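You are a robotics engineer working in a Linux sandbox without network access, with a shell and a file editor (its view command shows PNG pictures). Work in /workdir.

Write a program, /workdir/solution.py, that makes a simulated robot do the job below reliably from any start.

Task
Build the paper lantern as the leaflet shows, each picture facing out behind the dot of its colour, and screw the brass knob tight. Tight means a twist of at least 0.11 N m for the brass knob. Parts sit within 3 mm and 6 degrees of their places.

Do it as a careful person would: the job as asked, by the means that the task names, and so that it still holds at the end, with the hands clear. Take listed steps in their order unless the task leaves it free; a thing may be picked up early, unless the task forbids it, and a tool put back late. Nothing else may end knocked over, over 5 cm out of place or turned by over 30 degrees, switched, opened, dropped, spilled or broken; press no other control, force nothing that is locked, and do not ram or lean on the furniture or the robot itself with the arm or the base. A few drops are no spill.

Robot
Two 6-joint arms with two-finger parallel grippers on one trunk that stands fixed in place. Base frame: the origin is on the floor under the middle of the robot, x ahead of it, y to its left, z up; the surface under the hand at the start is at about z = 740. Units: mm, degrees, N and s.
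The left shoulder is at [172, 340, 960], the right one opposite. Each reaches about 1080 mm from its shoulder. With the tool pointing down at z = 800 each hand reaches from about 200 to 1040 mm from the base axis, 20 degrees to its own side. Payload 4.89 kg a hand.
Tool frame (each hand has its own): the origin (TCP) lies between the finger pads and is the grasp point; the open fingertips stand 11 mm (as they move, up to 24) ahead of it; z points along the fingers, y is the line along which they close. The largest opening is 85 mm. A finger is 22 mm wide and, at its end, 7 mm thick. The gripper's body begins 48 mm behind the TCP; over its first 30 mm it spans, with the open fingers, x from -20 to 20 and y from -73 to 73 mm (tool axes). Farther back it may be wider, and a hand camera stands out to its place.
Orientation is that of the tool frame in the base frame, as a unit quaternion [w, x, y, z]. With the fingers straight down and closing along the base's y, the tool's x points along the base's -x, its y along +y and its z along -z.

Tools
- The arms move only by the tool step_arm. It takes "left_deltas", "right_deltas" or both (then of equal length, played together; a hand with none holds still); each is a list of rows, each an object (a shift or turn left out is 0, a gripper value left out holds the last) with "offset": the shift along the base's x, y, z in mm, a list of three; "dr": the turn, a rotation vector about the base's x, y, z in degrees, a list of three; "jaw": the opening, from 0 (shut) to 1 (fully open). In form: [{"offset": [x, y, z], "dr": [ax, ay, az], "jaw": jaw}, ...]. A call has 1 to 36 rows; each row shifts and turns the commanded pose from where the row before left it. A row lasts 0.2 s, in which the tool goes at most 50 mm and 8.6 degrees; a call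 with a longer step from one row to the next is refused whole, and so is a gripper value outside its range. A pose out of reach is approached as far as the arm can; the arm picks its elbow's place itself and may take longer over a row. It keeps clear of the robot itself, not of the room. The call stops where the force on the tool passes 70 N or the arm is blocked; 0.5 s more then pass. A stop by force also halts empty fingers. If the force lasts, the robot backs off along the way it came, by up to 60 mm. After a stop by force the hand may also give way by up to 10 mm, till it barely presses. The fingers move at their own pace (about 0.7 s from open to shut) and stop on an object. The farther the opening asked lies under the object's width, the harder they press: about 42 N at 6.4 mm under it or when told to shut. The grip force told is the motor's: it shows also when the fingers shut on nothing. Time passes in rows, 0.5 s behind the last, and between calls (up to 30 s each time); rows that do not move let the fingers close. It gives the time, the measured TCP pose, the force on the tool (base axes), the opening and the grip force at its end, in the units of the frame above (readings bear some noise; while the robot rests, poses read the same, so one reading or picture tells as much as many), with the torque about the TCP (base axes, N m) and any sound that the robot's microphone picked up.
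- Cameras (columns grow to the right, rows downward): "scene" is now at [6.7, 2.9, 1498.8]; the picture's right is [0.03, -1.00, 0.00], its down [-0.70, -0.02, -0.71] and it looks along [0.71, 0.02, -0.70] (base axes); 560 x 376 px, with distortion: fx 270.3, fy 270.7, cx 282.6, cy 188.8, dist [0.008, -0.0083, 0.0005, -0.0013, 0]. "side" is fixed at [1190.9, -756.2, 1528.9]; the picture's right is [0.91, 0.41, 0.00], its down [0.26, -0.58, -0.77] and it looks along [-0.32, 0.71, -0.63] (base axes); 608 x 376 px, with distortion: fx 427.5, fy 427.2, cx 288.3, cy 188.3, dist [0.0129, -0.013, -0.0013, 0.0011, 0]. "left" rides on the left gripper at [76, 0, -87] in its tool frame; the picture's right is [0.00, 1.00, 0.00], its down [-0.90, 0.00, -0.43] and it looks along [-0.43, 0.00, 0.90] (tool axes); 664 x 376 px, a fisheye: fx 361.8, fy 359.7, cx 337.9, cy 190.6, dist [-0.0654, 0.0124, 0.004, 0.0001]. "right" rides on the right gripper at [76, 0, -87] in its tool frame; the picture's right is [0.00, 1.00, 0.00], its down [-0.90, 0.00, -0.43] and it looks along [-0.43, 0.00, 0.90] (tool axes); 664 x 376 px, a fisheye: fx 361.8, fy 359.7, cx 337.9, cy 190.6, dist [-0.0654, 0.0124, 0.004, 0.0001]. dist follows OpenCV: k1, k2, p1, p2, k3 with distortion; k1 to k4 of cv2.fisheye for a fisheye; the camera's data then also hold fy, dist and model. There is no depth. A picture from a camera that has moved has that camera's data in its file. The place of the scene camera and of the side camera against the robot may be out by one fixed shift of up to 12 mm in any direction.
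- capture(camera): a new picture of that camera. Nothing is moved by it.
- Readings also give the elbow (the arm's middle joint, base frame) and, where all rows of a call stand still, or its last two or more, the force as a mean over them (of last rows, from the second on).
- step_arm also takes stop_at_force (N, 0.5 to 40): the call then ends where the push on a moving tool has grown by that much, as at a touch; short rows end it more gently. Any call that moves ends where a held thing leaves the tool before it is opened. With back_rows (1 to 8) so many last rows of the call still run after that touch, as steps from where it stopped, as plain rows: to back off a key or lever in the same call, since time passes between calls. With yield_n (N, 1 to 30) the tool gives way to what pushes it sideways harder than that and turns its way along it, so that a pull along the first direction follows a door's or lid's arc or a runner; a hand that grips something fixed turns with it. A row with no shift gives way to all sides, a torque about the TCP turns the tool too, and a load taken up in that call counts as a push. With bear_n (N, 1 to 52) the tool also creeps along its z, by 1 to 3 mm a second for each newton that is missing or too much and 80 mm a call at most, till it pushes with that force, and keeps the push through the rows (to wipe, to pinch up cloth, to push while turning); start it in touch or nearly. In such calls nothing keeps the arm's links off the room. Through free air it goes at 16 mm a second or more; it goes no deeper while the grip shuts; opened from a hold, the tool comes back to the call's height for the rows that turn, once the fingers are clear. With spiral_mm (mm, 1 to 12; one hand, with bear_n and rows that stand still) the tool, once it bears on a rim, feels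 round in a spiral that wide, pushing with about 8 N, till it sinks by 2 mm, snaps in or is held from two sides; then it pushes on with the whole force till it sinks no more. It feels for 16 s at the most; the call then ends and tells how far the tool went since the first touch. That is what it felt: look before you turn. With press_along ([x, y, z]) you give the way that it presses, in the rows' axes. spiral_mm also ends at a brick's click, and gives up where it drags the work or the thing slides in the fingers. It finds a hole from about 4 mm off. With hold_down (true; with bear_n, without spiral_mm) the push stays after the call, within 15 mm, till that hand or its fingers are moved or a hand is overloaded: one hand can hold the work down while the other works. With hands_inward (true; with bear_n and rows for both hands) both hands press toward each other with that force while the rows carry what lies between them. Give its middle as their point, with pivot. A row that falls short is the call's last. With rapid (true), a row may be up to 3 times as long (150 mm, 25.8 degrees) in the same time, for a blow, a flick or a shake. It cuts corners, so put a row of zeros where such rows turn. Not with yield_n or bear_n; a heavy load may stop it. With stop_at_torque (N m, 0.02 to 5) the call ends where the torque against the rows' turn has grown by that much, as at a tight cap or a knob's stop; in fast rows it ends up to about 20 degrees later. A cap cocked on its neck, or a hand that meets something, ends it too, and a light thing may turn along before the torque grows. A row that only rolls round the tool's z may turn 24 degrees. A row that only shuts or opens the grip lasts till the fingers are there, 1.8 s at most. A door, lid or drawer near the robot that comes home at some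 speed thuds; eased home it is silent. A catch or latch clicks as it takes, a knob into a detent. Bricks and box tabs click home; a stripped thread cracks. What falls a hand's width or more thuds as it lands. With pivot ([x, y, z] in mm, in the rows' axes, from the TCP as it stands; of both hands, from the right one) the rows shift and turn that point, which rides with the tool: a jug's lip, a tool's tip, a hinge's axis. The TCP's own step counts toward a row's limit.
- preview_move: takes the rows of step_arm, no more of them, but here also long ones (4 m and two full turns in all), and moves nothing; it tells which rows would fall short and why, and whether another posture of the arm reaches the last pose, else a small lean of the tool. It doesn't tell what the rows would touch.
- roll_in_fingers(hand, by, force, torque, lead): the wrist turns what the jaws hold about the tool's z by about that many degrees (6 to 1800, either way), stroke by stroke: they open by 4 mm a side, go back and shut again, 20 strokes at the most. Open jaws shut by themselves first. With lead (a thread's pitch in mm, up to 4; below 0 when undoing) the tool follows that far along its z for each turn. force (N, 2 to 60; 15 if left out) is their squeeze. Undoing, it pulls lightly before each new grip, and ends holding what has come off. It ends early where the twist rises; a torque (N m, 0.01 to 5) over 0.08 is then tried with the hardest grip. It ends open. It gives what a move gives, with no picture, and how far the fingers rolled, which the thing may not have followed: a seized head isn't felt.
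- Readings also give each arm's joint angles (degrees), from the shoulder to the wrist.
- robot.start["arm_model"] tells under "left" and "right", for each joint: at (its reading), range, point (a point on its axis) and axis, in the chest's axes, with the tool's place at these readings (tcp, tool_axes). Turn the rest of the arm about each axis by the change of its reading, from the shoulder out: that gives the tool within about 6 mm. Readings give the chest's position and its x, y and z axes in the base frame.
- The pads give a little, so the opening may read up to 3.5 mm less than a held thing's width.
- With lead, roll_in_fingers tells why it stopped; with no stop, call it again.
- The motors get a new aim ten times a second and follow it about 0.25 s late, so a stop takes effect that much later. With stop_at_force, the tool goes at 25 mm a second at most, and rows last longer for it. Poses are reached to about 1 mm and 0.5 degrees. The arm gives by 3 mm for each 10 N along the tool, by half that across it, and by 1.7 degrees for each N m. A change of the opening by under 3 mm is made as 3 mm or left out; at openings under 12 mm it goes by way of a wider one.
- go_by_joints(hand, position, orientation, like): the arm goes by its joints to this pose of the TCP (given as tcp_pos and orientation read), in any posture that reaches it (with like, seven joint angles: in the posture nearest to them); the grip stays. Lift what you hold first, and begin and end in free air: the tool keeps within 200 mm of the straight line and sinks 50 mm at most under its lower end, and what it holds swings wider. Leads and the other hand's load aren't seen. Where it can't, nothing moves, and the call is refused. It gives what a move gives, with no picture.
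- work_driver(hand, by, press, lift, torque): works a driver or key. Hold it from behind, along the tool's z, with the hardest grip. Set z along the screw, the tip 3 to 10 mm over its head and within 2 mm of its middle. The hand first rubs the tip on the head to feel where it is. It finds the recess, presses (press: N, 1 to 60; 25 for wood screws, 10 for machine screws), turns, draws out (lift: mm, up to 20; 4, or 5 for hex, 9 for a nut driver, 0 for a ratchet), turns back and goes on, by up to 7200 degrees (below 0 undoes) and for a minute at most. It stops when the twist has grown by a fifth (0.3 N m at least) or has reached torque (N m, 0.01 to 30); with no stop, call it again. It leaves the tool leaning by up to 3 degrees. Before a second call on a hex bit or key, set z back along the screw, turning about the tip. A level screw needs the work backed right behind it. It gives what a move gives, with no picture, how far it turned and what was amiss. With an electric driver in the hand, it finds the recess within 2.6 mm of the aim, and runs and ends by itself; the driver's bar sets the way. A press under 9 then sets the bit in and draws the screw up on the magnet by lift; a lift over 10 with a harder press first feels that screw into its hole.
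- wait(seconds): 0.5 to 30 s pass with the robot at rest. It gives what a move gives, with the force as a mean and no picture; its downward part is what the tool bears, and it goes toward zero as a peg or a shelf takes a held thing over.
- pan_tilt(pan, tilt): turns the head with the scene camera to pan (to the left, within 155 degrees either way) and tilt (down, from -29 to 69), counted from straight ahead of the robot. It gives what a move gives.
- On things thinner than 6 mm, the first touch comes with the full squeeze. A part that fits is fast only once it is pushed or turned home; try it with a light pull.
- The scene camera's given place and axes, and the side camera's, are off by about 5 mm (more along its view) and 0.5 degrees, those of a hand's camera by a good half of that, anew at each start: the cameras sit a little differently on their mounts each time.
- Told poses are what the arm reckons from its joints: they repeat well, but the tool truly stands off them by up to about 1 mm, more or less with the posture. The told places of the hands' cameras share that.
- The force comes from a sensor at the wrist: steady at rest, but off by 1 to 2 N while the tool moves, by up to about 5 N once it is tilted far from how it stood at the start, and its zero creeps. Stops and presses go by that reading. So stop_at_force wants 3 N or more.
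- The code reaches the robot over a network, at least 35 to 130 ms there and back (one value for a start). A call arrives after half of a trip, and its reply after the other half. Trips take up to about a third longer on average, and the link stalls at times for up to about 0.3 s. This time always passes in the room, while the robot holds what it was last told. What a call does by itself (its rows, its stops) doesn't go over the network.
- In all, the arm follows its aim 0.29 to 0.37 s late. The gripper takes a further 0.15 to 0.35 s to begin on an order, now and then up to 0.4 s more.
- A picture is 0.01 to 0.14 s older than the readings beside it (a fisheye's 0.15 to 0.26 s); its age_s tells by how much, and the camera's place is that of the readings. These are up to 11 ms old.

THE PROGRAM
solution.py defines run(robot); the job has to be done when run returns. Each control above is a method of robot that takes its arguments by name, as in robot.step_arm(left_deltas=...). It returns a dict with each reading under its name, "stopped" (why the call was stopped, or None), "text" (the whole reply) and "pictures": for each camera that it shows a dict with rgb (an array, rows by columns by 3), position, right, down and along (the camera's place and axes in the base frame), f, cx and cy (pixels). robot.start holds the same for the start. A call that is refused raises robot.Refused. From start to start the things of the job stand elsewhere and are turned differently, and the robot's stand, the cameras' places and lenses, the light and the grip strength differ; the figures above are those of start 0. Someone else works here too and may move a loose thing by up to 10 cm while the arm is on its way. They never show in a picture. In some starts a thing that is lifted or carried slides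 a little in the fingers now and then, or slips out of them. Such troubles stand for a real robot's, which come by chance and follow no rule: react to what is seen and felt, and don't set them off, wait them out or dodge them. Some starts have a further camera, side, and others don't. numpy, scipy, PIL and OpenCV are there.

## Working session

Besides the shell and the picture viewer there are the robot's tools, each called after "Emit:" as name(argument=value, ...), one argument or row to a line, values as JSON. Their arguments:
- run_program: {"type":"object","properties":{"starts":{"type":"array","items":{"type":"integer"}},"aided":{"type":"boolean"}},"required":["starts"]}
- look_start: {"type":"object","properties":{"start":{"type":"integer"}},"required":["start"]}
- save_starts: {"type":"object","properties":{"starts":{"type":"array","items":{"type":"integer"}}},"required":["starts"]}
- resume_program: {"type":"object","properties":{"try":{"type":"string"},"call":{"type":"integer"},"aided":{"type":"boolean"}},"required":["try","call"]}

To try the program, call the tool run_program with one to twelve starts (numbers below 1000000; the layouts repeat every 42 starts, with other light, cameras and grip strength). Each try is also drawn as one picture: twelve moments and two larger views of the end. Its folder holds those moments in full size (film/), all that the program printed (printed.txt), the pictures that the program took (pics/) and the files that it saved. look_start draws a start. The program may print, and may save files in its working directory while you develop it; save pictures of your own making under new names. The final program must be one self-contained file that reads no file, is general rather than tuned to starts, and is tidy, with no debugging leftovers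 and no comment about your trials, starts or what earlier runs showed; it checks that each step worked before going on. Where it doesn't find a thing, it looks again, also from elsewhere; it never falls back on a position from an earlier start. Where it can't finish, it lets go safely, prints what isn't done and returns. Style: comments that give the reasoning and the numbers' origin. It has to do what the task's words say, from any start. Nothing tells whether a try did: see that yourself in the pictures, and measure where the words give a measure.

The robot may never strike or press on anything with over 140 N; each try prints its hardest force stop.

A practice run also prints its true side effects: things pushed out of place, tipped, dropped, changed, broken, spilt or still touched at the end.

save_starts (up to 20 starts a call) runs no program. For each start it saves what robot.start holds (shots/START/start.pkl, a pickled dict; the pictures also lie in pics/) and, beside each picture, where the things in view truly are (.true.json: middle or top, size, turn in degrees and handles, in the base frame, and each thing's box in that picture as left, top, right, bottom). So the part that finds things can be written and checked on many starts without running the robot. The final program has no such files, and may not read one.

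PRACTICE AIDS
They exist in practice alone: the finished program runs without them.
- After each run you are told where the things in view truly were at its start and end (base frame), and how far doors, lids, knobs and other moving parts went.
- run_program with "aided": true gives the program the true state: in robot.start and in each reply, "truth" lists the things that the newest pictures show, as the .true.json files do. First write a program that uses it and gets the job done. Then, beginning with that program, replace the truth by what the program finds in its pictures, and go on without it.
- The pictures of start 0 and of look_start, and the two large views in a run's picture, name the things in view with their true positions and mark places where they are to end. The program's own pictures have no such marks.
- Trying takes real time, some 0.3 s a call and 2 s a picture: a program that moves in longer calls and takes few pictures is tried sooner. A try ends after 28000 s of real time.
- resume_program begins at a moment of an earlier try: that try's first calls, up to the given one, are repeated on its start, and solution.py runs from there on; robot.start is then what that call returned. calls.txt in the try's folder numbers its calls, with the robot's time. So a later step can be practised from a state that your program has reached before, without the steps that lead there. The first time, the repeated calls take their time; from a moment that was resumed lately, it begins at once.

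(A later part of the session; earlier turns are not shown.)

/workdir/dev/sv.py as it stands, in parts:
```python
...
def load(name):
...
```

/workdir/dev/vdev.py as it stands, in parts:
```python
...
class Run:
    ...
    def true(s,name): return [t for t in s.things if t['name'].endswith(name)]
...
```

```bash
cd /workdir/dev; cat src/80_moves.py src/85_knob.py src/89_job.py
```

```text
# ----------------------------------------------------------------------------
# Taking and placing
# ----------------------------------------------------------------------------

TOUCH = 4.0  # N; the force reading is off by up to 2 N while the tool moves
# The tightest fit, panel in groove, has 0.6 mm of play to each side: taps 0.9 mm apart cannot miss it.
TAPS = sorted(itertools.product(0.9 * np.arange(-2, 3), repeat=2), key=lambda tap: np.hypot(tap[0], 1.1 * tap[1]))[:21]


def take(bench, thing, plan):
    """Pick a thing up and lift it clear, looking at it on the way down."""
    hand, kind = plan.hand, thing.kind
    rise = headroom(thing, plan.grip)
    if not bench.travel(hand, raised(thing.pose @ plan.grip, rise), kind.opening):
        raise Trouble(f"there is no free way to the {thing.name}")
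    confirm(bench, thing, hand.look(), 8)
    hand.move(raised(thing.pose @ plan.grip, rise - 2))
    if hand.feel(raised(thing.pose @ plan.grip, 3), 5, 1.5 * TOUCH):
        raise Lost(f"the fingers met something on their way to the {thing.name}")
    confirm(bench, thing, hand.look(), 4)
    hand.move(thing.pose @ plan.grip)
    # The closing pads centre the thing and square it up; the other errors stay in the grip.
    error = inv(thing.pose @ plan.grip) @ hand.pose
    hand.jaw(kind.shut)
    if not hand.holds(thing):
        raise Lost(f"the fingers closed to {hand.gap:.0f} mm, not on the {thing.name}")
    hand.load, hand.grip = thing, plan.grip @ shift(error[0, 3], 0, error[2, 3]) @ turn(y=rotvec(error)[1])
    rise = headroom(thing, plan.grip, thing.place.entry)
    thing.place, thing.faint = Place(thing.pose, 0.0, ()), 0.0
    if hand.feel(raised(thing.pose @ hand.grip, rise), 5, 20):
        raise Trouble(f"the {thing.name} does not come free")


def aim(bench, hand, place, goal):
    """Look at the held thing and at its place; gives the pose in which it should meet the place's mouth."""
    in_lantern = any(support.kind not in HOLDERS for support in place.supports)
    view = by_the_base(bench, hand.look()) if in_lantern else hand.look()
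    measure_grip(bench, hand, view)
    before = [support.place.pose if in_lantern else support.pose for support in place.supports]
    for support in place.supports:
        if support.kind in HOLDERS:
            with contextlib.suppress(Lost):  # a leaning hand sees too little of it
                confirm(bench, support, view, 4)
        elif support.kind is not BASE:
            follow(bench, support, [view])
    return sway(place, before) @ goal if place.supports else goal


def feel_in(hand, mouth, goal, entry, rim):
    """Lower the held thing through the mouth of its place, which it would meet at the height rim over the goal.

    Gives whether it went in. Its height rests on the measured grip, so it only serves to tell rim from floor."""
    def lower(pose, to, step, force):
        return hand.feel(shift(z=to) @ pose @ hand.grip, step, force)

    def height():
        return hand.load.pose[2, 3] - goal[2, 3]

    # Each short step takes out the error that the one before has left.
    if any(lower(mouth, *stage, TOUCH) for stage in ((rim + 4, 5), (rim + 2, 1), (max(entry - 8, -3), 1))):
        if entry and height() > max(rim - entry / 2, entry - 4):
            return False
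    if height() > 15:
        lower(goal, 4, 5, 3 * TOUCH)  # grooves rub
    for _ in range(2):
        if height() > 1 or apart(hand.load.pose, goal)[0] > 1.5:
            lower(goal, -3, 1, 1.5 * TOUCH)
    return not entry or height() < rim - entry / 2


def has_caught(bench, hand, lid):
    """Whether the held knob has caught on its thread: then a light pull takes the lid along."""
    low = hand.pose
    pose, _ = refine(LID.shape, [hand.look()], lid.pose, [1.5, 1.5, 1.5, 0.5, 0.5, 1], bench.blocks(lid))
    # The lid stays in the frame, into which it sinks by 7 mm. The first move may only take the push off.
    for _ in range(2):
        hand.move(shift(z=4) @ low)
    view = hand.look()
    stayed, came = (refine(LID.shape, [view], T, [0.5, 0.5, 0.3, 0.3, 0.3, 0.3], bench.blocks(lid), reaches=[1.5])[1]
                    for T in (pose, shift(*(hand.pose - low)[:3, 3]) @ pose))
    if stayed > came + 0.1:
        return False
    hand.feel(shift(z=-3) @ low, 1, TOUCH)
    return True


def let_go(hand):
    """Open the fingers and rise clear of what they held."""
    thing, hand.load = hand.load, None
    hand.jaw(thing.kind.opening)
    hand.rise(headroom(thing, hand.grip))


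def put(bench, hand, place, goal):
    """Carry the held thing to a place, feel it in and let go."""
    thing = hand.load
    if not bench.travel(hand, shift(z=headroom(Thing(thing.kind, goal), hand.grip, place.entry)) @ goal @ hand.grip):
        raise Trouble(f"there is no free way for the {thing.name}")
    highest = -np.inf  # of the tool at a touch, which shows a slide that the pictures have missed
    for count, (a, b) in enumerate(TAPS[:1] + TAPS):
        if count % 5 == 1 or not count:
            mouth = aim(bench, hand, place, goal)
        rim = place.entry + np.clip(highest - (goal @ hand.grip)[2, 3] - place.entry, 0, 12)
        tap = shift(b, a)
        if thing.kind is PANEL:
            # Along its own plane a panel is led by the posts' tapered tops, and a holder's slot is 4 mm too long.
            tap = shift(y=a) @ (turn(z=np.degrees(b / PITCH)) if len(place.supports) == 2 else shift(3 * b))
        entered = feel_in(hand, mouth @ tap, goal @ tap, place.entry, rim)
        if place.supports and place.supports[0].kind is LID:
            entered = has_caught(bench, hand, *place.supports)  # the knob sinks too little for its height to tell
        if entered:
            let_go(hand)
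            thing.rest_in(place._replace(pose=goal))
            return
        highest = max(highest, hand.pose[2, 3])
        hand.rise(max(highest, (goal @ hand.grip)[2, 3] + rim) + 7 - hand.pose[2, 3])
    raise Trouble(f"the {thing.name} does not go in")


def set_down(bench, hand):
    """Put what a hand still holds on a free spot of the table."""
    planner = Planner(bench, hand.load)
    options = [(planner.cost_at(hand, goal, hand.grip, 0.0), place, goal)
               for place in free_spots(bench, hand.load, hand.load.kind) for goal in variants(hand.load.kind, place)]
    cost, place, goal = min(options, key=lambda option: option[0], default=(np.inf, None, None))
    if cost == np.inf:
        raise Trouble(f"there is no free spot for the {hand.load.name}")
    put(bench, hand, place, goal)


def rake_strokes(bench, thing, tool):
    """The free strokes (first and last pose of the tool) that draw a thing 55 mm along with the tool's lower corner."""
    (_, (half_width, half_thickness, _), _), *_ = tool.kind.solids
    # The corner goes into the frame's opening, behind the lid's boss, and behind any other thing.
    behind, height = {FRAME: (-20, 3), LID: (27, 15)}.get(thing.kind, (thing.kind.radius + 8, 3))
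    room = bench.room(bench.hands[0], thing, tool, floor=0)
    for azimuth, tilt, flip in itertools.product(range(120, 241, 15), (-35, -20, 20, 35), (90, -90)):
        way = turn(z=azimuth)[:3, 0]
        corner = thing.pose[:3, 3] - (behind + half_thickness) * way
        first = (standing(*corner[:2], TABLE + height, azimuth + flip)
                 @ turn(y=tilt) @ shift(-np.sign(tilt) * half_width))
        swept = [shift(*by * way) for by in (15, 35, 55)]
        if min(room.clearance(np.array([filling(kind, T @ pose) for T in swept])).min()
               for kind, pose in ((tool.kind, first), (thing.kind, thing.pose))) > 20:
            yield first, shift(*65 * way) @ first, swept[-1] @ thing.pose


def rake(bench, thing):
    """Draw a thing nearer that lies just out of reach, with a post or panel that is then put back in its holder.

    Gives whether there was a way to do so."""
    best, picker = (np.inf,), Planner(bench, thing)
    for tool in bench.things:
        if len(group_of(bench, tool)[0]) > 1 and len(group_of(bench, thing)[0]) == 1:
            planner, origin = Planner(bench, tool), tool.whereabouts
            for first, last, drawn in rake_strokes(bench, thing, tool):
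                cost = min(picker.cost_at(hand, drawn, grip.pose, 0.0) + grip.cost
                           for hand in bench.hands for grip in picker.grips)
                plan = planner.plan(origin, [Place(first, 1.0, ())], best[0] - cost) if cost < best[0] else NO_PLAN
                if plan.hand and planner.cost_at(plan.hand, last, plan.grip, 1.0) < np.inf:
                    best = plan.cost + cost, tool, origin, plan, last, drawn
    if best[0] == np.inf:
        return False
    _, tool, origin, plan, last, drawn = best
    hand = plan.hand
    try:
        take(bench, tool, plan)
        above = shift(z=headroom(Thing(tool.kind, plan.goal), hand.grip))
        if bench.travel(hand, above @ plan.goal @ hand.grip):
            measure_grip(bench, hand, hand.look())
            if not hand.feel(plan.goal @ hand.grip, 3, TOUCH):
                hand.feel(last @ hand.grip, 3, 1.5 * TOUCH)
                thing.pose = drawn
                hand.move(between(hand.pose, plan.goal @ hand.grip, 0.1))
            hand.move(above @ hand.pose, step=12)
        put(bench, hand, origin, origin.pose)
    except Trouble as trouble:
        recover(bench, hand, tool, trouble, origin, origin)
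    search(bench, thing)
    return True


def recover(bench, hand, thing, trouble, origin, target):
    """After a failed move from one place to another: put a held thing back, or find one that is lost."""
    print(f"Trying again: {trouble}.")
    if hand.load:
        try:
            put(bench, hand, origin, origin.pose)
        except Lost as further:
            trouble = further
    if not isinstance(trouble, Lost):
        return
    hand.jaw(thing.kind.opening)
    hand.rise(np.clip(thing.heights[1] + 50 - hand.pose[2, 3], 20, max(TABLE + 230 - hand.pose[2, 3], 20)))
    if len(group_of(bench, thing)[0]) == 1:
        kind, spot = thing.kind, thing.pose[:2, 3]
        for place in (origin, target):
            # Over the mouth of a place it may just have slid in; the arm goes on by two rows or so before it stops.
            if place.supports and np.linalg.norm(place.pose[:2, 3] - spot) < 100:
                thing.rest_in(place)
                if stands(bench, thing, []):
                    return
        thing.kind = kind
        thing.rest_in(Place(standing(*spot, TABLE) @ kind.rest, 0.0, ()))
    search(bench, thing)


def install(bench, thing, seat, later=()):
    """Bring a thing to its seat and see that it stands there. With `later`, only as far as a stopover."""
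    for _ in range(10):
        plan = choose(bench, thing, seat, later)
        if not plan.hand and rake(bench, thing):
            continue
        if later and (plan.place is seat or not plan.hand):
            return
        if not plan.hand:
            raise Trouble(f"no hand can bring the {thing.name} to its place")
        origin = thing.whereabouts
        try:
            take(bench, thing, plan)
            put(bench, plan.hand, plan.place, plan.goal)
            if plan.place is seat:
                view = by_the_base(bench, plan.hand.look())
                for support in seat.supports:
                    if support.kind is not BASE:
                        follow(bench, support, [view])
                if not stands(bench, thing, [view]):
                    raise Lost(f"the {thing.name} is not seen in its place")
        except Trouble as trouble:
            recover(bench, plan.hand, thing, trouble, origin, plan.place._replace(pose=plan.goal))
        if thing.kind is PLAIN_POST:
            read_grooves(bench, thing, [])
        for goal in variants(thing.kind, seat):
            if thing.place.supports == seat.supports and np.all(np.less(apart(thing.pose, goal), 10)):
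                thing.place = seat._replace(pose=goal)
                return
    raise Trouble(f"the {thing.name} could not be put in")
# ----------------------------------------------------------------------------
# Screwing the knob on
# ----------------------------------------------------------------------------

THREAD, TURNS = 1.0, 6  # mm a turn, and turns from the thread's start to the lid, as measured
# N m. On the lid the twist rises to a level of 0.15 to 0.2, over the 0.11 that is asked, and
# about 15 degrees on it climbs by 0.1 a degree. The reading is good to about 0.03.
SEATED, FIRM = 0.14, 0.24


def wrist_stroke(bench, knob):
    """A hand, and its grips from the start to the end of a clockwise stroke round the lantern's axis.

    No stroke is near a half turn, so each new grip centres the wobbly lantern in another direction."""
    planner, axis, options = Planner(bench, knob), knob.place.pose @ shift(z=-THREAD * TURNS), []
    for hand, lean, span, first in itertools.product(bench.hands, range(0, 36, 5), (270, 120, 90, 60),
                                                     range(0, 360, 15)):
        grips = [turn(z=a) @ pinch(KNOB.width, 3, lean) for a in np.arange(first, first - span - 1, -7.5)]
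        cost = max(planner.cost_at(hand, axis, grip, 0.0) for grip in grips[::2])
        stroke = [axis @ grip for grip in grips]
        # No joint may jump on the way.
        if cost < np.inf and np.abs(np.diff([hand.arm.joints(T) for T in stroke[::2]], axis=0)).max() < 40:
            options.append((cost / 3 + lean / 10 + 240 / span, hand, stroke))
    if not options:
        raise Trouble("no hand can turn the knob")
    return min(options, key=lambda option: option[0])[1:]


def tighten(hand, stroke, zero):
    """Turn degree by degree, as the twist cannot be stopped in time in a quick row; gives whether it is tight."""
    poses = [between(A, B, share) for A, B in zip(stroke[:7], stroke[1:]) for share in np.arange(7) / 7]
    twists = []
    for A, B in zip(poses, poses[1:]):
        # From pose to pose and not from the measured one, whose errors would add up against the held knob.
        hand.play([{"offset": list((B - A)[:3, 3]), "dr": list(rotvec(B @ inv(A)))}])
        twists.append(hand.torque[2] - zero)
        if twists[-1] > FIRM or len(twists) > 20 and min(twists[-20:]) > SEATED:
            return True
    return False


def spin(hand, stroke, pace):
    """Turn through a stroke at this pace (degrees a row); gives whether the twist has risen on the way."""
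    # The hand sinks a little more than the thread, which presses the knob on with about 2 N.
    sinking = [shift(z=-z) @ T for z, T in zip(np.linspace(0, 1, len(stroke)), stroke)]
    return bool(hand.play(hand.rows(sinking[1:], angle=pace), stop_at_torque=0.08))


def turn_back(hand, stroke):
    here = np.argmin([apart(hand.pose, T)[1] for T in stroke])
    if np.allclose(stroke[0][:3, 2], -UP):
        # Only the last joint turns, so the way back may be quick.
        hand.play(hand.rows(stroke[:here + 1:3][::-1], angle=25) + [{}, {}], rapid=True)
    else:
        hand.move(*stroke[here::-1])
    if apart(hand.pose, stroke[0])[0] > 1.5:
        hand.move(stroke[0])


def reach_knob(bench, hand, knob, grip):
    """Bring the open fingers down round the knob; gives whether it was seen there and nothing was in their way."""
    if not bench.travel(hand, shift(z=headroom(knob, inv(knob.pose) @ grip)) @ grip, KNOB.opening):
        raise Trouble("there is no free way to the knob")
    return (follow(bench, knob, [by_the_base(bench, hand.look())])
            and not hand.feel(shift(*(knob.pose - knob.place.pose)[:2, 3]) @ grip, 5, TOUCH))


def screw(bench, knob):
    """Turn the knob from above, stroke by stroke, until it is tight."""
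    hand, stroke = wrist_stroke(bench, knob)
    for attempt in itertools.count():
        if reach_knob(bench, hand, knob, stroke[0]):
            break
        hand.rise(30)
        if attempt == 2:
            raise Trouble("the fingers do not get round the knob")
        if not stands(bench, knob, []):
            seat = knob.place
            search(bench, knob)
            install(bench, knob, seat)
    span, seated, tight = 7.5 * (len(stroke) - 1), False, False
    for turned in np.arange(0, 2 * TURNS * 360, span):
        zero = hand.torque[2]
        hand.jaw(KNOB.shut)
        held = hand.holds(knob)
        if held and seated:
            seated, tight = False, tighten(hand, stroke, zero)
        elif held:
            seated = spin(hand, stroke, 8.0 if turned + span < TURNS * 360 - 40 else 2.6)
        hand.jaw(KNOB.opening)
        if tight or not held:
            break
        turn_back(hand, stroke)
    hand.rise(60)
    if not tight:
        raise Trouble("the knob does not get tight")
    knob.pose = knob.place.pose @ shift(z=-THREAD * TURNS)
    knob.place = knob.whereabouts
# ----------------------------------------------------------------------------
# The job
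# ----------------------------------------------------------------------------

PANEL_ORDER = ("green", "purple", "red", "yellow")
STEPS = ("candle", "chimney", *["post"] * 4, *(f"{colour} panel" for colour in PANEL_ORDER), "frame", "lid", "knob",
         "tightening the knob", "the last check")


def build(bench, dots, undone):
    """The leaflet's steps. Heights and the depths of the fits are from the kit's measured sizes."""
    base, candle, chimney, frame, lid, knob = (bench.all(kind)[0] for kind in (
        BASE, CANDLE, CHIMNEY, FRAME, LID, LYING_KNOB))
    posts, panels = bench.all(POST), {panel.name: panel for panel in bench.all(PANEL)}
    # The far sockets come first, and of two the one that is farther from the holder: no post is then in the way.
    sockets = sorted(sockets_of(base), key=lambda place: -4 * place.pose[0, 3] - apart(place.pose, posts[0].pose)[0])
    sides = {colour: base.pose @ dots[colour] @ turn(z=90) @ shift(0, -PITCH, BASE_TOP) for colour in PANEL_ORDER}
    top = {frame: Place(base.pose @ shift(z=128), 9.0, tuple(posts)),
           lid: Place(base.pose @ shift(z=131.5), 7.0, (frame,)),
           knob: Place(base.pose @ shift(z=163), 4.0, (lid,))}

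    def step(thing, seat):
        install(bench, thing, seat)
        undone.remove(thing.name)

    # A part that the grown lantern would put out of reach is fetched nearer while it can be.
    later = [Thing(POST, place.pose) for place in sockets] + [Thing(PANEL, pose) for pose in sides.values()]
    for thing, seat in top.items():
        install(bench, thing, seat, later)
        later = later + [Thing(thing.kind, seat.pose)]
    for thing in (candle, chimney):
        step(thing, Place(base.pose @ shift(z=18.5), 8.0, (base,)))
    loose = list(posts)
    for socket in sockets:
        loose.sort(key=lambda post: Planner(bench, post).plan(post.whereabouts, [socket]).cost)
        step(loose.pop(0), socket)
    for colour, side in sides.items():
        beside = sorted(posts, key=lambda post: apart(post.pose, side)[0])[:2]
        step(panels[f"{colour} panel"], Place(side, 110.5, tuple(beside)))
    for thing, seat in top.items():
        step(thing, seat)
    screw(bench, knob)
    undone.remove("tightening the knob")


def inspect(bench):
    """Look at the finished lantern from three sides; raises Trouble if a part is not seen to sit in its place."""
    axis, views = bench.all(BASE)[0].pose, []
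    points = apply(axis, [point for z in (20, 100, 170) for point in circle(60, z)])
    normals = unit(points - apply(axis, (0, 0, 50)))
    for _ in range(3):
        views.append(by_the_base(bench, bench.look_at(points, normals, 280, tried=views)))
    # The panels hide candle and chimney, which were seen in place and which the ring holds.
    for part in bench.all(POST, PANEL, FRAME, LID, KNOB):
        if not (follow(bench, part, views) or stands(bench, part, [])):
            raise Trouble(f"the {part.name} is not seen in its place")
        distance, angle = apart(part.pose, part.place.pose)
        if distance > 3 or angle > 6:
            raise Trouble(f"the {part.name} is {distance:.1f} mm and {angle:.0f} degrees out of place")


def run(robot):
    bench, undone = Bench(robot), list(STEPS)
    try:
        build(bench, survey(bench), undone)
        inspect(bench)
        print("The lantern is built and its knob is tight.")
    except (Trouble, robot.Refused) as trouble:
        print(f"Stopped: {trouble}. Not done: {', '.join(undone)}.")
    for hand in sorted(bench.hands, key=lambda hand: hand.load is None):
        try:
            if hand.load:
                set_down(bench, hand)
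            bench.park(hand)
        except (Trouble, robot.Refused) as trouble:
            print(f"The {hand.name} arm stays where it is: {trouble}.")
```

```bash
cd /workdir/dev; cat hooks.py main.py p_drop.py mk.sh devmode.sh; cat vdev.py; cat t_plan.py | head -60
```

```text
CFG=json.load(open('/workdir/dev/cfg.json'))
R=None; STATE={}
def log(*a):
    R.log.write(' '.join(str(x) for x in a)+'\n'); R.log.flush()
def six(D): return '(%.1f %.1f %.1f|%.1f %.1f %.1f)'%(*D[:3,3],*rotvec(D))
KN={k:v for k,v in list(globals().items()) if isinstance(v,Kind)}; NK={v:k for k,v in KN.items()}
def truth_of(thing):
    c=[t for t in R.seen if t['name'].endswith(thing.name.split()[-1] if 'holder' not in thing.name else thing.name)]
    if not c: return 'T-'
    t=min(c,key=lambda t:np.linalg.norm(np.array(t['centre'][:2])-thing.pose[:2,3]))
    h={'post':65,'panel':53.8,'frame':5.2,'lid':17.5,'knob':16.5,'candle':25,'chimney':33}.get(thing.kind.name,0)
    return 'T[%s d%s yaw %s/%.0f tilt %s/%.1f]'%(t['name'].split()[0],apply(thing.pose,(0,0,h))-t['centre'],t['yaw'],yaw_of(thing.pose),t['tilt'],tilt_of(thing.pose))
def dump(bench):
    ix=lambda t:bench.things.index(t)
    return dict(things=[(NK[t.kind],t.pose,t.name,t.place.pose,t.place.entry,[ix(s) for s in t.place.supports]) for t in bench.things],walls=bench.walls,area=bench.area,
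        cam=[h.camera_error for h in bench.hands],corr=[h.correction for h in bench.hands],arm=[h.arm_error for h in bench.hands],load=[(ix(h.load),h.grip) if h.load else None for h in bench.hands],
        dots=STATE.get('dots'),undone=list(STATE.get('undone',STEPS)),n=R.n)
def restore(bench,d):
    bench.things=[Thing(KN[k],p) for k,p,*_ in d['things']]; bench.walls=d['walls']; bench.area=d.get('area',(250,1200,-600,600))
    for t,(k,p,n,pp,e,s) in zip(bench.things,d['things']): t.name=n; t.place=Place(pp,e,tuple(bench.things[i] for i in s))
    for h,c,k,l,a in zip(bench.hands,d['cam'],d['corr'],d['load'],d['arm']):
        h.arm_error=a; h.camera_error=c; h.correction=k
        if l: h.load,h.grip=bench.things[l[0]],l[1]
def wrap(name,before=None,after=None):
    f=globals()[name]
    def g(*a,**k):
        t0=time.process_time(); pre=before(*a,**k) if before else None
        try: r=f(*a,**k)
        except Trouble as e: log('   !!',name,type(e).__name__,e); raise
        if after: after(r,pre,time.process_time()-t0,*a,**k)
        return r
    globals()[name]=g
SUP=[]
wrap('refine',after=lambda r,p,dt,*a,**k:SUP.append(r[1]))
def sup():
    s='sup '+' '.join('%.2f'%x for x in SUP[-3:]); SUP.clear(); return s
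wrap('find',after=lambda r,p,dt,kind,*a,**k:log('   find',kind.name,r[0][:3,3],'%.0f score %.2f %.1fs'%(yaw_of(r[0]),r[1],dt)))
wrap('calibrate',after=lambda r,p,dt,h,base,v:log('   cal',h.name,six(h.camera_error),six(r)))
wrap('read_grooves',after=lambda r,p,dt,b,t,v:log('   grooves',t.pose[:3,3],'%.0f'%yaw_of(t.pose),len(v)))
wrap('read_picture',after=lambda r,p,dt,b,t,v:log('   picture',t.pose[:3,3],'%.0f'%yaw_of(t.pose),np.round(r*100),len(v)))
wrap('choose',after=lambda p,_,dt,b,t,seat,later=():log('== choose',t.name,t.pose[:3,3],'later' if later else '',p.hand and '%s lean %.0f cost %.1f %s'%(p.hand.name,np.degrees(np.arcsin(-p.grip[2,0])),p.cost,'SEAT' if p.place is seat else p.goal[:3,3]),'%.1fs'%dt))
wrap('confirm',lambda b,t,v,r:(SUP.clear(),t.pose)[1],lambda r,p,dt,b,t,v,_:log('   confirm',t.name,six(inv(p)@t.pose),sup(),truth_of(t)))
wrap('follow',lambda b,t,v:(SUP.clear(),t.pose)[1],lambda r,p,dt,b,t,v:log('   follow',t.name,r,'moved',six(inv(p)@t.pose),'off',six(inv(t.place.pose)@t.pose),sup(),truth_of(t)))
wrap('measure_grip',lambda b,h,v:(SUP.clear(),h.grip)[1],lambda r,p,dt,b,h,v:log('   grip',h.load.name,six(p@inv(h.grip)),sup(),truth_of(h.load)))
def _lal(v,p,dt,b,_):
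    h=v.hand
    log('   lantern',six(inv(b.all(BASE)[0].pose)@h.correction@b.all(BASE)[0].pose),sup()); pickle.dump(dump(b),open('cap/%04d.state'%R.n,'wb'))
wrap('by_the_base',lambda *a:SUP.clear(),_lal)
_feel=Hand.feel
def feel(s,T,step,force):
    r=_feel(s,T,step,force)
    if s.load: log('      tip err',six(inv(T@inv(s.grip))@s.load.pose))
    return r
Hand.feel=feel
_look=Hand.look
def look(s):
    v=_look(s)
    if STATE.get('dots'): pickle.dump(dump(STATE['bench']),open('cap/%04d.state'%R.n,'wb'))
    return v
Hand.look=look
def checkpoint(bench,*a,**k):
    h=bench.hands[0]; h.play([{}]); pickle.dump(dump(bench),open('state_%04d.pkl'%R.n,'wb')); log('CHECKPOINT',R.n)
if CFG.get('checkpoints'): wrap('install',checkpoint); wrap('screw',checkpoint)
_survey=survey
def survey(bench):
    STATE['bench']=bench
    if CFG.get('resume'):
        d=pickle.load(open(glob.glob('/workdir/runs/'+CFG['resume'])[0],'rb')); restore(bench,d); R.n=d['n']; STATE['dots']=d['dots']; STATE['undone0']=d['undone']
    else: STATE['dots']=_survey(bench)
    return STATE['dots']
if CFG.get('resume'):
    _s=open('/workdir/dev/src/89_job.py').read()
    _s=_s.replace("        install(bench, thing, seat)\n","        if thing.name not in undone: return\n        install(bench, thing, seat)\n").replace("        install(bench, thing, seat, later)","        if 'candle' in undone: install(bench, thing, seat, later)")
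    _s=_s.replace("loose = list(posts)","loose = [p for p in posts if not (base in p.place.supports and any(np.all(np.less(apart(p.pose,k.pose),10)) for k in sockets[:4-undone.count('post')]))]").replace("for socket in sockets:\n","for socket in sockets[4-undone.count('post'):]:\n").replace("bench.all(kind)[0] for kind","bench.all(*kind.forms)[0] for kind")
    exec(_s)
_build=build
def build(bench,dots,undone):
    undone[:]=STATE.get('undone0',undone[:]); STATE['undone']=undone; return _build(bench,dots,undone)
_run=run
def run(robot):
    global R
    R=Logged(robot,False); t0=time.time()
    if CFG.get('patch'): exec(open(CFG['patch']).read(),globals())
    try: _run(R)
    except Exception: print(traceback.format_exc()[-1500:])
    print('calls',R.n,'clock %.0f real %.0f cpu %.0f'%(R.last['clock'],time.time()-t0,time.process_time()))
wrap('has_caught',lambda *a:SUP.clear(),lambda r,p,dt,*a:log('   caught',r,sup()))

wrap('rake',lambda b,t:log('== RAKE',t.name,t.pose[:3,3]),lambda r,p,dt,b,t:log('   raked',t.pose[:3,3],truth_of(t)))
wrap('search',lambda b,t:log('== SEARCH',t.name,t.pose[:3,3]),lambda r,p,dt,b,t:log('   found',NK[t.kind],t.pose[:3,3],truth_of(t)))
wrap('tell_ends',after=lambda r,p,dt,b,t,v:log('   ends tilt %.0f'%tilt_of(t.pose),truth_of(t)))
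wrap('find_post',after=lambda r,p,dt,v,o,a:log('   find_post',len(v),'views score %.2f %.1fs'%(r[1],dt),truth_of(Thing(FALLEN_POST,r[0]))))
"""Development driver: the real sources, plus logging, checkpoints and comparison with the truth."""
import sys,glob,pickle,time,os,traceback,json
sys.path.insert(0,'/workdir/dev')
for _f in sorted(glob.glob('/workdir/dev/src/[1-8]*.py')): exec(compile(open(_f).read(),_f,'exec'))
from devtools import Logged
np.set_printoptions(precision=1,suppress=True,linewidth=170)
exec(open('/workdir/dev/hooks.py').read())
# practice only: let things fall on purpose to try the recovery
import random
rng=random.Random(os.getcwd())
TODROP=dict(CFG['drop']); DROPPED=[]
_travel=Bench.travel
def travel(b,hand,T,opening=None):
    t=hand.load
    if t and TODROP.get(t.name.split()[-1]) and t not in DROPPED and t is STATE.get('now'):
        TODROP[t.name.split()[-1]]-=1; DROPPED.append(t)
        b.park(b.hands[hand is b.hands[0]]); hand.correction=np.eye(4); rows=hand.rows(b.way(hand,T)); k=rng.randrange(max(len(rows)-4,1))
        rows=rows[:k+4][:35]; rows[min(k,31)]['jaw']=min((t.kind.width+9)/85,1); log('DROP',t.name,'row',k); hand.play(rows+[{'jaw':t.kind.shut/85}])
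    return _travel(b,hand,T,opening)
Bench.travel=travel
_install=install
def install(b,t,seat,later=()):
    if t.name.split()[-1] in CFG['skip']: return
    STATE['now']=t
    try: _install(b,t,seat,later)
    except Trouble as e:
        print('GAVE UP',t.name,e); log('GAVE UP',t.name,e)
        if t.name in('post','frame','lid') or any(h.load for h in b.hands): raise
        b.unknown=[]
screw=inspect=lambda *a:None
#!/bin/bash
# builds the self-contained program
cd /workdir/dev; ./py - <<'P'
import glob,re
s=open('src/00_head.txt').read()+'\n\n\n'.join(open(f).read().strip('\n') for f in sorted(glob.glob('src/[1-8]*.py')))+'\n'
open('/workdir/solution.py','w').write(s); compile(s,'solution.py','exec')
L=s.splitlines(); print(len(L),'lines',len(s),'chars; over 120:',sum(len(l)>120 for l in L))
P
#!/bin/bash
echo "exec(open('/workdir/dev/main.py').read())" > /workdir/solution.py
import sys,glob,pickle,time,os
sys.path.insert(0,'/workdir/dev')
for _f in sorted(glob.glob('/workdir/dev/src/[1-8]*.py')): exec(compile(open(_f).read(),_f,'exec'))
from mont import montage
np.set_printoptions(precision=2,suppress=True,linewidth=170)
class FakeHand:
    def __init__(s,name): s.name=name; s.camera_error=np.eye(4); s.correction=np.eye(4); s.arm_error=np.eye(4)
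def mkview(d,hands):
    h=hands[d['camera']]; r=d['reading']; q=r[h.name+'_orientation']
    h.told=h.pose=shift(*r[h.name+'_tcp_pos']); h.pose[:3,:3]=Rotation.from_quat([*q[1:],q[0]]).as_matrix(); h.gap=r[h.name+'_finger_gap']
    v=View(d['pic'],h); v.truth=d['truth']; return v
class Run:
    def __init__(s,pat):
        s.dir=glob.glob('/workdir/runs/*'+pat)[0]; s.name=os.path.basename(s.dir); s.hands={n:FakeHand(n) for n in('left','right')}
        if os.path.exists(s.dir+'/info.pkl'):
            s.info=pickle.load(open(s.dir+'/info.pkl','rb')); s.things=s.info['things']
        if os.path.exists(s.dir+'/cal.pkl'):
            for n,e in pickle.load(open(s.dir+'/cal.pkl','rb')).items(): s.hands[n].camera_error=e
    def view(s,n):
        v=mkview(pickle.load(open('%s/cap/%04d.pkl'%(s.dir,n),'rb')),s.hands); v.n=n; return v
    def views(s,*tags,hand=None):
        out=[]
        for n,t in s.info['tags'].items():
            if any(t.startswith(k) or (k.startswith('*') and k[1:] in t and not t.startswith('side')) for k in tags):
                v=s.view(n); v.tag=t
                if hand in (None,v.hand.name): out.append(v)
        return out
    def true(s,name): return [t for t in s.things if t['name'].endswith(name)]
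def true_pose(t):
    if 'knob' in t['name'] and t['tilt']>45: return standing(*t['centre'][:2],751.2,t['yaw']+36)@turn(y=103)@shift(z=-16.5)
    return standing(*t['centre'][:2],t['foot_top_z'][0],t['yaw'])
def draw(view,items,zoom=3,pad=25,blocks=()):
    pts=[]
    for shape,T in items:
        _,px,nr,ln=shape.outline(view,inv(view.pose)@T,blocks); pts.append((px,nr,ln))
    allp=np.concatenate([p[0] for p in pts]+[np.zeros((0,2))])
    if not len(allp): allp=np.array([[0,0],view.size])
    lo=np.maximum(allp.min(0)-pad,0).astype(int); hi=np.minimum(allp.max(0)+pad,view.size).astype(int)
    im=cv2.resize(view.rgb[lo[1]:hi[1],lo[0]:hi[0],::-1].astype(np.uint8),None,fx=zoom,fy=zoom,interpolation=cv2.INTER_CUBIC)
    for px,nr,ln in pts:
        for p in px:
            q=(p-lo+0.5)*zoom-0.5; cv2.circle(im,(int(q[0]*16),int(q[1]*16)),14,(255,255,0),-1,cv2.LINE_AA,4)
    return im
def tile(ims,out='/tmp/m.png',W=1900):
    rows=[[]]
    for im in ims:
        if rows[-1] and sum(i.shape[1] for i in rows[-1])+im.shape[1]>W: rows.append([])
        rows[-1].append(im[:,:W])
    H=sum(max(i.shape[0] for i in r) for r in rows); o=np.zeros((H,max(sum(i.shape[1] for i in r) for r in rows),3),np.uint8); y=0
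    for r in rows:
        x=0
        for i in r: o[y:y+i.shape[0],x:x+i.shape[1]]=i; x+=i.shape[1]
        y+=max(i.shape[0] for i in r)
    cv2.imwrite(out,o)
RUNS=[os.path.basename(p) for p in sorted(glob.glob('/workdir/runs/019_*')+glob.glob('/workdir/runs/020_*'))]
KINDS={k.name:k for k in (BASE,LEAFLET,POST,PANEL,FRAME,LID,LYING_KNOB,CANDLE,CHIMNEY,POST_HOLDER,PANEL_HOLDER)}
SHAPES={n:k.shape for n,k in KINDS.items()}
def blocks_of(kind,T): return [(T@B,h) for B,h in kind.shape.blocks]
KN={k:v for k,v in list(globals().items()) if isinstance(v,Kind)}
class FB(Bench):
    def __init__(s): s.things=[]; s.unknown=[]; s.walls=[]
def moment(r,n):
    """bench, hand, view as the program had them at capture n"""
    d=pickle.load(open('%s/cap/%04d.state'%(r.dir,n),'rb')); b=FB(); b.things=[Thing(KN[k],p) for k,p,*_ in d['things']]; b.walls=d['walls']
    for t,(k,p,nm,pp,e,s) in zip(b.things,d['things']): t.name=nm; t.place=Place(pp,e,tuple(b.things[i] for i in s))
    b.hands=list(r.hands.values())
    for h,c,k,l,a in zip(b.hands,d['cam'],d['corr'],d['load'],d.get('arm',[np.eye(4)]*2)):
        h.arm_error=a; h.camera_error=c; h.correction=k; h.load=None
        if l: h.load,h.grip=b.things[l[0]],l[1]
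    v=r.view(n); v.hand.pose=v.hand.correction@v.hand.arm_error@v.hand.told
    return b,v.hand,v
def overlay(b,v,zoom=1.4,kinds=None):
    im=cv2.resize(v.rgb[...,::-1].astype(np.uint8),None,fx=zoom,fy=zoom,interpolation=cv2.INTER_CUBIC)
    for t in b.things:
        if kinds and t.kind not in kinds: continue
        for p in t.kind.shape.outline(v,inv(v.pose)@t.pose,b.blocks(t))[1]:
            q=(p+0.5)*zoom-0.5; cv2.circle(im,(int(q[0]*16),int(q[1]*16)),12,(255,0,255),-1,cv2.LINE_AA,4)
    cv2.putText(im,str(v.n),(3,14),0,.5,(0,255,255)); return im
def six(D): return '(%.1f %.1f %.1f|%.1f %.1f %.1f)'%(*D[:3,3],*rotvec(D))
"""Dry run of the whole build on true layouts: no pictures, no physics; checks reach, paths and gaps."""
exec(open('/workdir/dev/vdev.py').read())
from tab import truth
import json
class FR:
    class Refused(Exception): pass
BASES=json.load(open('/workdir/dev/bases.json'))
def world(s):
    fr=FR(); fr.start=pickle.load(open(f'/workdir/shots/{s}/start.pkl','rb')); b=Bench(fr); T=truth(s)
    P=np.array([t['centre'] for t in T if t['name'].endswith('post')]); d=np.linalg.svd(P-P.mean(0))[2][0]
    x,y=BASES[str(s)]; B=standing(x,y,TABLE,90 if P[0,1]>y else -90); b.things.append(Thing(BASE,B))
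    H=Thing(POST_HOLDER,standing(*P.mean(0)[:2],TABLE,np.degrees(np.arctan2(d[1],d[0]))-90)); b.things.append(H); holders=[H]
    for t in T:
        if t['name'].endswith('panel') and t['name'].split()[0] in('red','green'):
            holders.append(Thing(PANEL_HOLDER,true_pose(t)@shift(54,0,-6))); holders[-1].pose[2,3]=TABLE; b.things.append(holders[-1])
    slots=[p for h in holders for p in slots_of(h)]
    for t in T:
        for k,K in KINDS.items():
            if t['name'].endswith(k) and 'holder' not in k and k!='base':
                th=Thing(K,true_pose(t)); b.things.append(th)
                if K in (POST,PANEL): th.place=min(slots,key=lambda p:apart(p.pose,th.pose)[0])._replace(pose=th.pose)
                if K is PANEL: th.name=t['name'].split()[0]+' panel'
    if not b.all(LEAFLET): b.things.append(Thing(LEAFLET,B@shift(0,360,0)))
    b.walls=[(B@shift(k*780,0,0),np.array([100,900,900]),False) for k in (1,-1)]
    for h in b.hands: h.told=h.parking; h.joints=h.arm.joints(h.pose); h.gap=85
    dots={c:turn(z=a-90) for c,a in (('green',180),('purple',270),('red',90),('yellow',0))}
    return b,dots
OUT=[]; ST=dict(rows=0)
def play(s,rows,**o):
    b=ST['b']; ST['rows']+=len(rows)+5
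    for r in rows:
        T=s.told.copy(); T=turn(*r.get('dr',(0,0,0)))@T; T[:3,3]=s.told[:3,3]+r.get('offset',np.zeros(3))
        lim=3 if o.get('rapid') else 1
        assert np.linalg.norm(r.get('offset',0))<=50*lim and np.linalg.norm(r.get('dr',0))<=8.6*lim,r
        q=s.arm.joints(T,4.5)
        if q is None: OUT.append('!!range%s'%np.round(s.arm.joints(T,999) if s.arm.joints(T,999) is not None else s.joints*1000)); q=s.joints
        if np.abs(q-s.joints).max()>30: OUT.append('!!jump')
        s.told,s.joints=T,q
        if 'jaw' in r: s.gap=max(r['jaw']*OPEN,ST['w'])
        if s.load: s.load.pose=s.pose@inv(s.grip)
        if ST.get('trav'):
            B=s.arm.balls(q,s.balls()); G=b.room(s,s.load).gaps(B)[0]; g=G.min()
            if np.linalg.norm(r.get('offset',np.zeros(3))[:2])>3:
                ST['gap']=min(ST['gap'],g)
                if g<5: OUT.append('<%d:%.0f@%s>'%(G.argmin(),g,np.round(B[0,G.argmin()])))
        if o.get('stop_at_torque'):
            ST['turned']+=np.linalg.norm(r['dr'])
            if ST['turned']>2160: s.torque=np.array([0,0,.2]); return 'torque'
def feel(s,T,step,force):
    T=T.copy(); hit=False
    if s.load and ST.get('goal') is not None:
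        low=ST['goal'][2,3]-(T@inv(s.grip))[2,3]
        if low>0: T[2,3]+=low; hit=True
    s.play(s.rows([T],step,2.0)); return hit
Hand.play=play; Hand.feel=feel; Hand.look=lambda s:None
confirm=measure_grip=by_the_base=lambda *a:None
search=lambda b,t:OUT.append('[raked %s]'%np.round(t.pose[:2,3]))
follow=has_caught=tighten=lambda *a:True
def wrap(n,pre=None,post=None,owner=None):
    f=getattr(owner,n) if owner else globals()[n]
```

```bash
cd /workdir/dev; cat devtools.py; ls /workdir/runs/032_start1170 | head -30; tail -12 /workdir/runs/032_start1170/log.txt | cut -c1-200; sed -n 292,304p /workdir/runs/032_start1170/calls.txt | cut -c1-200; ./py - <<'P'
import json,glob
for f in sorted(glob.glob('/workdir/shots/3/*.true.json')+glob.glob('/workdir/shots/3/pics/*.true.json'))[:2]:
    d=json.load(open(f)); 
    for t in (d if isinstance(d,list) else d.get('things',d)):
        if 'panel' in str(t)[:60]: print(t)
P
```

```text
"""Development-only wrapper: logs calls and keeps pictures with the readings beside them."""
import pickle, time, numpy as np, json, os
class Logged:
    def __init__(s,robot,verbose=True):
        s._r=robot; s.start=robot.start; s.Refused=robot.Refused; s.n=0; s.last=robot.start; s.truth={}; s.verbose=verbose; s.t0=time.time()
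        os.makedirs('cap',exist_ok=True); s._truth(robot.start)
        s.log=open('log.txt','w')
    def _truth(s,r):
        s.seen=r.get('truth') or []
    def __getattr__(s,name):
        f=getattr(s._r,name)
        def call(**kw):
            r=f(**kw); s.n+=1; s._truth(r)
            if name=='capture':
                pickle.dump(dict(pic=r['pictures'][kw['camera']],camera=kw['camera'],reading={k:v for k,v in s.last.items() if k not in('pictures','text','arm_model')},truth=r.get('truth')),open('cap/%04d.pkl'%s.n,'wb'))
                line='#%d capture %s'%(s.n,kw['camera'])
            else:
                s.last=r
                h='left' if ('left_deltas' in kw or kw.get('hand')=='left') else 'right'
                opts={k:(v if not k.endswith('deltas') else '%d rows'%len(v)) for k,v in kw.items()}
                extra=[f'{k}:{v}' for k,v in r.items() if not k.startswith(('left','right','chest','head','text','clock','pictures','truth','stopped','stops so far'))]
                line='#%d t=%.0f %s %s -> %s F%s T%s gap %s/%s %s %s'%(s.n,r['clock'],name if name!='step_arm' else '',' '.join(f'{k}={v}' for k,v in opts.items()),r[h+'_tcp_pos'],r[h+'_ft_force'],r[h+'_wrist_torque'],r[h+'_finger_gap'],r[h+'_grip_force'],(r['stopped'] or '').replace('the force on the tool changed by as much as was asked','TOUCH').split('; the commanded')[0],' '.join(extra))
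            if s.verbose: print(line)
            else: s.log.write(line+'\n'); s.log.flush()
            return r
        return call
calls.txt
cap
film
film.png
log.txt
pics
printed.txt
solution.py
state_0065.pkl
state_0066.pkl
state_0067.pkl
state_0085.pkl
state_0103.pkl
state_0120.pkl
state_0138.pkl
state_0156.pkl
state_0179.pkl
state_0202.pkl
state_0223.pkl
state_0242.pkl
#290 t=604  right_deltas=15 rows -> [449.8, -69.7, 1120.6] F[0.5, -0.2, -2.1] T[0.01, 0.1, -0.01] gap 85.3/0.0  
#291 capture right
#292 t=606  right_deltas=8 rows -> [660.5, -70.3, 1076.0] F[0.2, 0.5, -1.5] T[-0.08, 0.03, 0.0] gap 85.3/0.0  
#293 capture right
#294 t=609  right_deltas=9 rows -> [690.3, -310.3, 1075.0] F[-0.2, 0.6, -1.6] T[-0.08, 0.0, 0.0] gap 85.3/0.1  
#295 capture right
#296 t=612  right_deltas=9 rows -> [430.5, -309.4, 1110.3] F[1.0, 1.0, -1.1] T[-0.15, 0.15, 0.01] gap 85.3/0.1  
#297 capture right
   find panel [ 250. -580.  740.] 0 score 0.00 0.0s
   !! search Trouble the red panel is nowhere to be seen
   !! install Trouble the red panel is nowhere to be seen
#298 t=614  right_deltas=7 rows -> [330.2, -430.7, 1130.3] F[1.4, 0.3, -1.4] T[-0.04, 0.22, 0.01] gap 85.3/0.0  
292 606.2 s step_arm
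293 606.4 s capture
294 609.0 s step_arm
295 609.1 s capture
296 611.9 s step_arm
297 612.0 s capture
298 614.2 s step_arm
{'name': 'yellow ginkgo panel', 'centre': [689.0, -419.0, 800.0], 'size': [85.0, 4.0, 108.0], 'yaw': 93.0, 'tilt': 0, 'foot_top_z': [746.0, 854.0], 'box': [-22, 188, 39, 225]}
{'name': 'red maple panel', 'centre': [607.0, -510.0, 800.0], 'size': [85.0, 4.0, 108.0], 'yaw': 93.0, 'tilt': 0, 'foot_top_z': [746.0, 854.0], 'box': [-50, 143, -4, 169]}
{'name': 'green bamboo panel', 'centre': [694.0, -527.0, 800.0], 'size': [85.0, 4.0, 108.0], 'yaw': 93.0, 'tilt': 0, 'foot_top_z': [746.0, 854.0], 'box': [-45, 191, 7, 224]}
{'name': 'purple violet panel', 'centre': [601.0, -402.0, 800.0], 'size': [85.0, 4.0, 108.0], 'yaw': 93.0, 'tilt': 0, 'foot_top_z': [746.0, 854.0], 'box': [-35, 133, 30, 165]}
{'name': 'panel holder', 'centre': [604.0, -456.0, 754.0], 'size': [216.0, 48.0, 28.0], 'yaw': 93.0, 'tilt': 0, 'foot_top_z': [740.0, 768.0], 'box': [-31, 110, 51, 165]}
{'name': 'panel holder', 'centre': [692.0, -473.0, 754.0], 'size': [216.0, 48.0, 28.0], 'yaw': 93.0, 'tilt': 0, 'foot_top_z': [740.0, 768.0], 'box': [-21, 168, 55, 211]}
{'name': 'yellow ginkgo panel', 'centre': [689.0, -419.0, 800.0], 'size': [85.0, 4.0, 108.0], 'yaw': 93.0, 'tilt': 0, 'foot_top_z': [746.0, 854.0], 'box': [215, 253, 307, 313]}
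{'name': 'red maple panel', 'centre': [607.0, -510.0, 800.0], 'size': [85.0, 4.0, 108.0], 'yaw': 93.0, 'tilt': 0, 'foot_top_z': [746.0, 854.0], 'box': [121, 192, 221, 244]}
{'name': 'green bamboo panel', 'centre': [694.0, -527.0, 800.0], 'size': [85.0, 4.0, 108.0], 'yaw': 93.0, 'tilt': 0, 'foot_top_z': [746.0, 854.0], 'box': [130, 251, 224, 311]}
{'name': 'purple violet panel', 'centre': [601.0, -402.0, 800.0], 'size': [85.0, 4.0, 108.0], 'yaw': 93.0, 'tilt': 0, 'foot_top_z': [746.0, 854.0], 'box': [216, 187, 319, 240]}
{'name': 'panel holder', 'centre': [604.0, -456.0, 754.0], 'size': [216.0, 48.0, 28.0], 'yaw': 93.0, 'tilt': 0, 'foot_top_z': [740.0, 768.0], 'box': [144, 159, 330, 216]}
{'name': 'panel holder', 'centre': [692.0, -473.0, 754.0], 'size': [216.0, 48.0, 28.0], 'yaw': 93.0, 'tilt': 0, 'foot_top_z': [740.0, 768.0], 'box': [148, 225, 319, 277]}
```

```bash
cd /workdir/dev; grep -a -n 'capture\|== \|!!' /workdir/runs/032_start1170/log.txt | tail -32 | cut -c1-150; cat v.py; ./py v.py 032_start1170 1.3 272 274 276 278 2>&1 | tail -3
```

```text
366:#222 capture right
373:== choose purple panel [ 553.6 -147.4  746. ]  right lean 15 cost 1.1 SEAT 0.2s
375:#225 capture right
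380:#228 capture right
388:#233 capture right
405:#241 capture right
412:== choose red panel [ 560.9 -254.4  746. ]  left lean 15 cost 0.8 SEAT 0.1s
415:#245 capture left
420:#248 capture left
430:== SEARCH red panel [662.5 -21.5 740. ]
432:#256 capture left
434:#258 capture left
437:#260 capture left
440:#262 capture left
443:#264 capture left
445:#266 capture left
447:#268 capture left
449:#270 capture left
452:#273 capture right
454:#275 capture right
456:#277 capture right
458:#279 capture right
462:#282 capture left
464:#284 capture left
466:#286 capture left
468:#288 capture left
471:#291 capture right
473:#293 capture right
475:#295 capture right
477:#297 capture right
479:   !! search Trouble the red panel is nowhere to be seen
480:   !! install Trouble the red panel is nowhere to be seen
exec(open('/workdir/dev/vdev.py').read())
r=Run(sys.argv[1]); z=float(sys.argv[2])
ims=[]
for n in sys.argv[3:]:
    v=r.view(int(n)); im=cv2.resize(v.rgb[...,::-1].astype(np.uint8),None,fx=z,fy=z,interpolation=cv2.INTER_CUBIC); cv2.putText(im,n,(3,14),0,.5,(0,255,255)); ims.append(im)
tile(ims)
    v=r.view(int(n)); im=cv2.resize(v.rgb[...,::-1].astype(np.uint8),None,fx=z,fy=z,interpolation=cv2.INTER_CUBIC); cv2.putText(im,n,(3,14),0,.5,(0,255,255)); ims.append(im)
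  File "<string>", line 20, in view
FileNotFoundError: [Errno 2] No such file or directory: '/workdir/runs/032_start1170/cap/0272.pkl'
```

```bash
cd /workdir/dev; ./py v.py 032_start1170 1.3 256 258 260 262 2>&1 | tail -3
```

```text
(no output)
```

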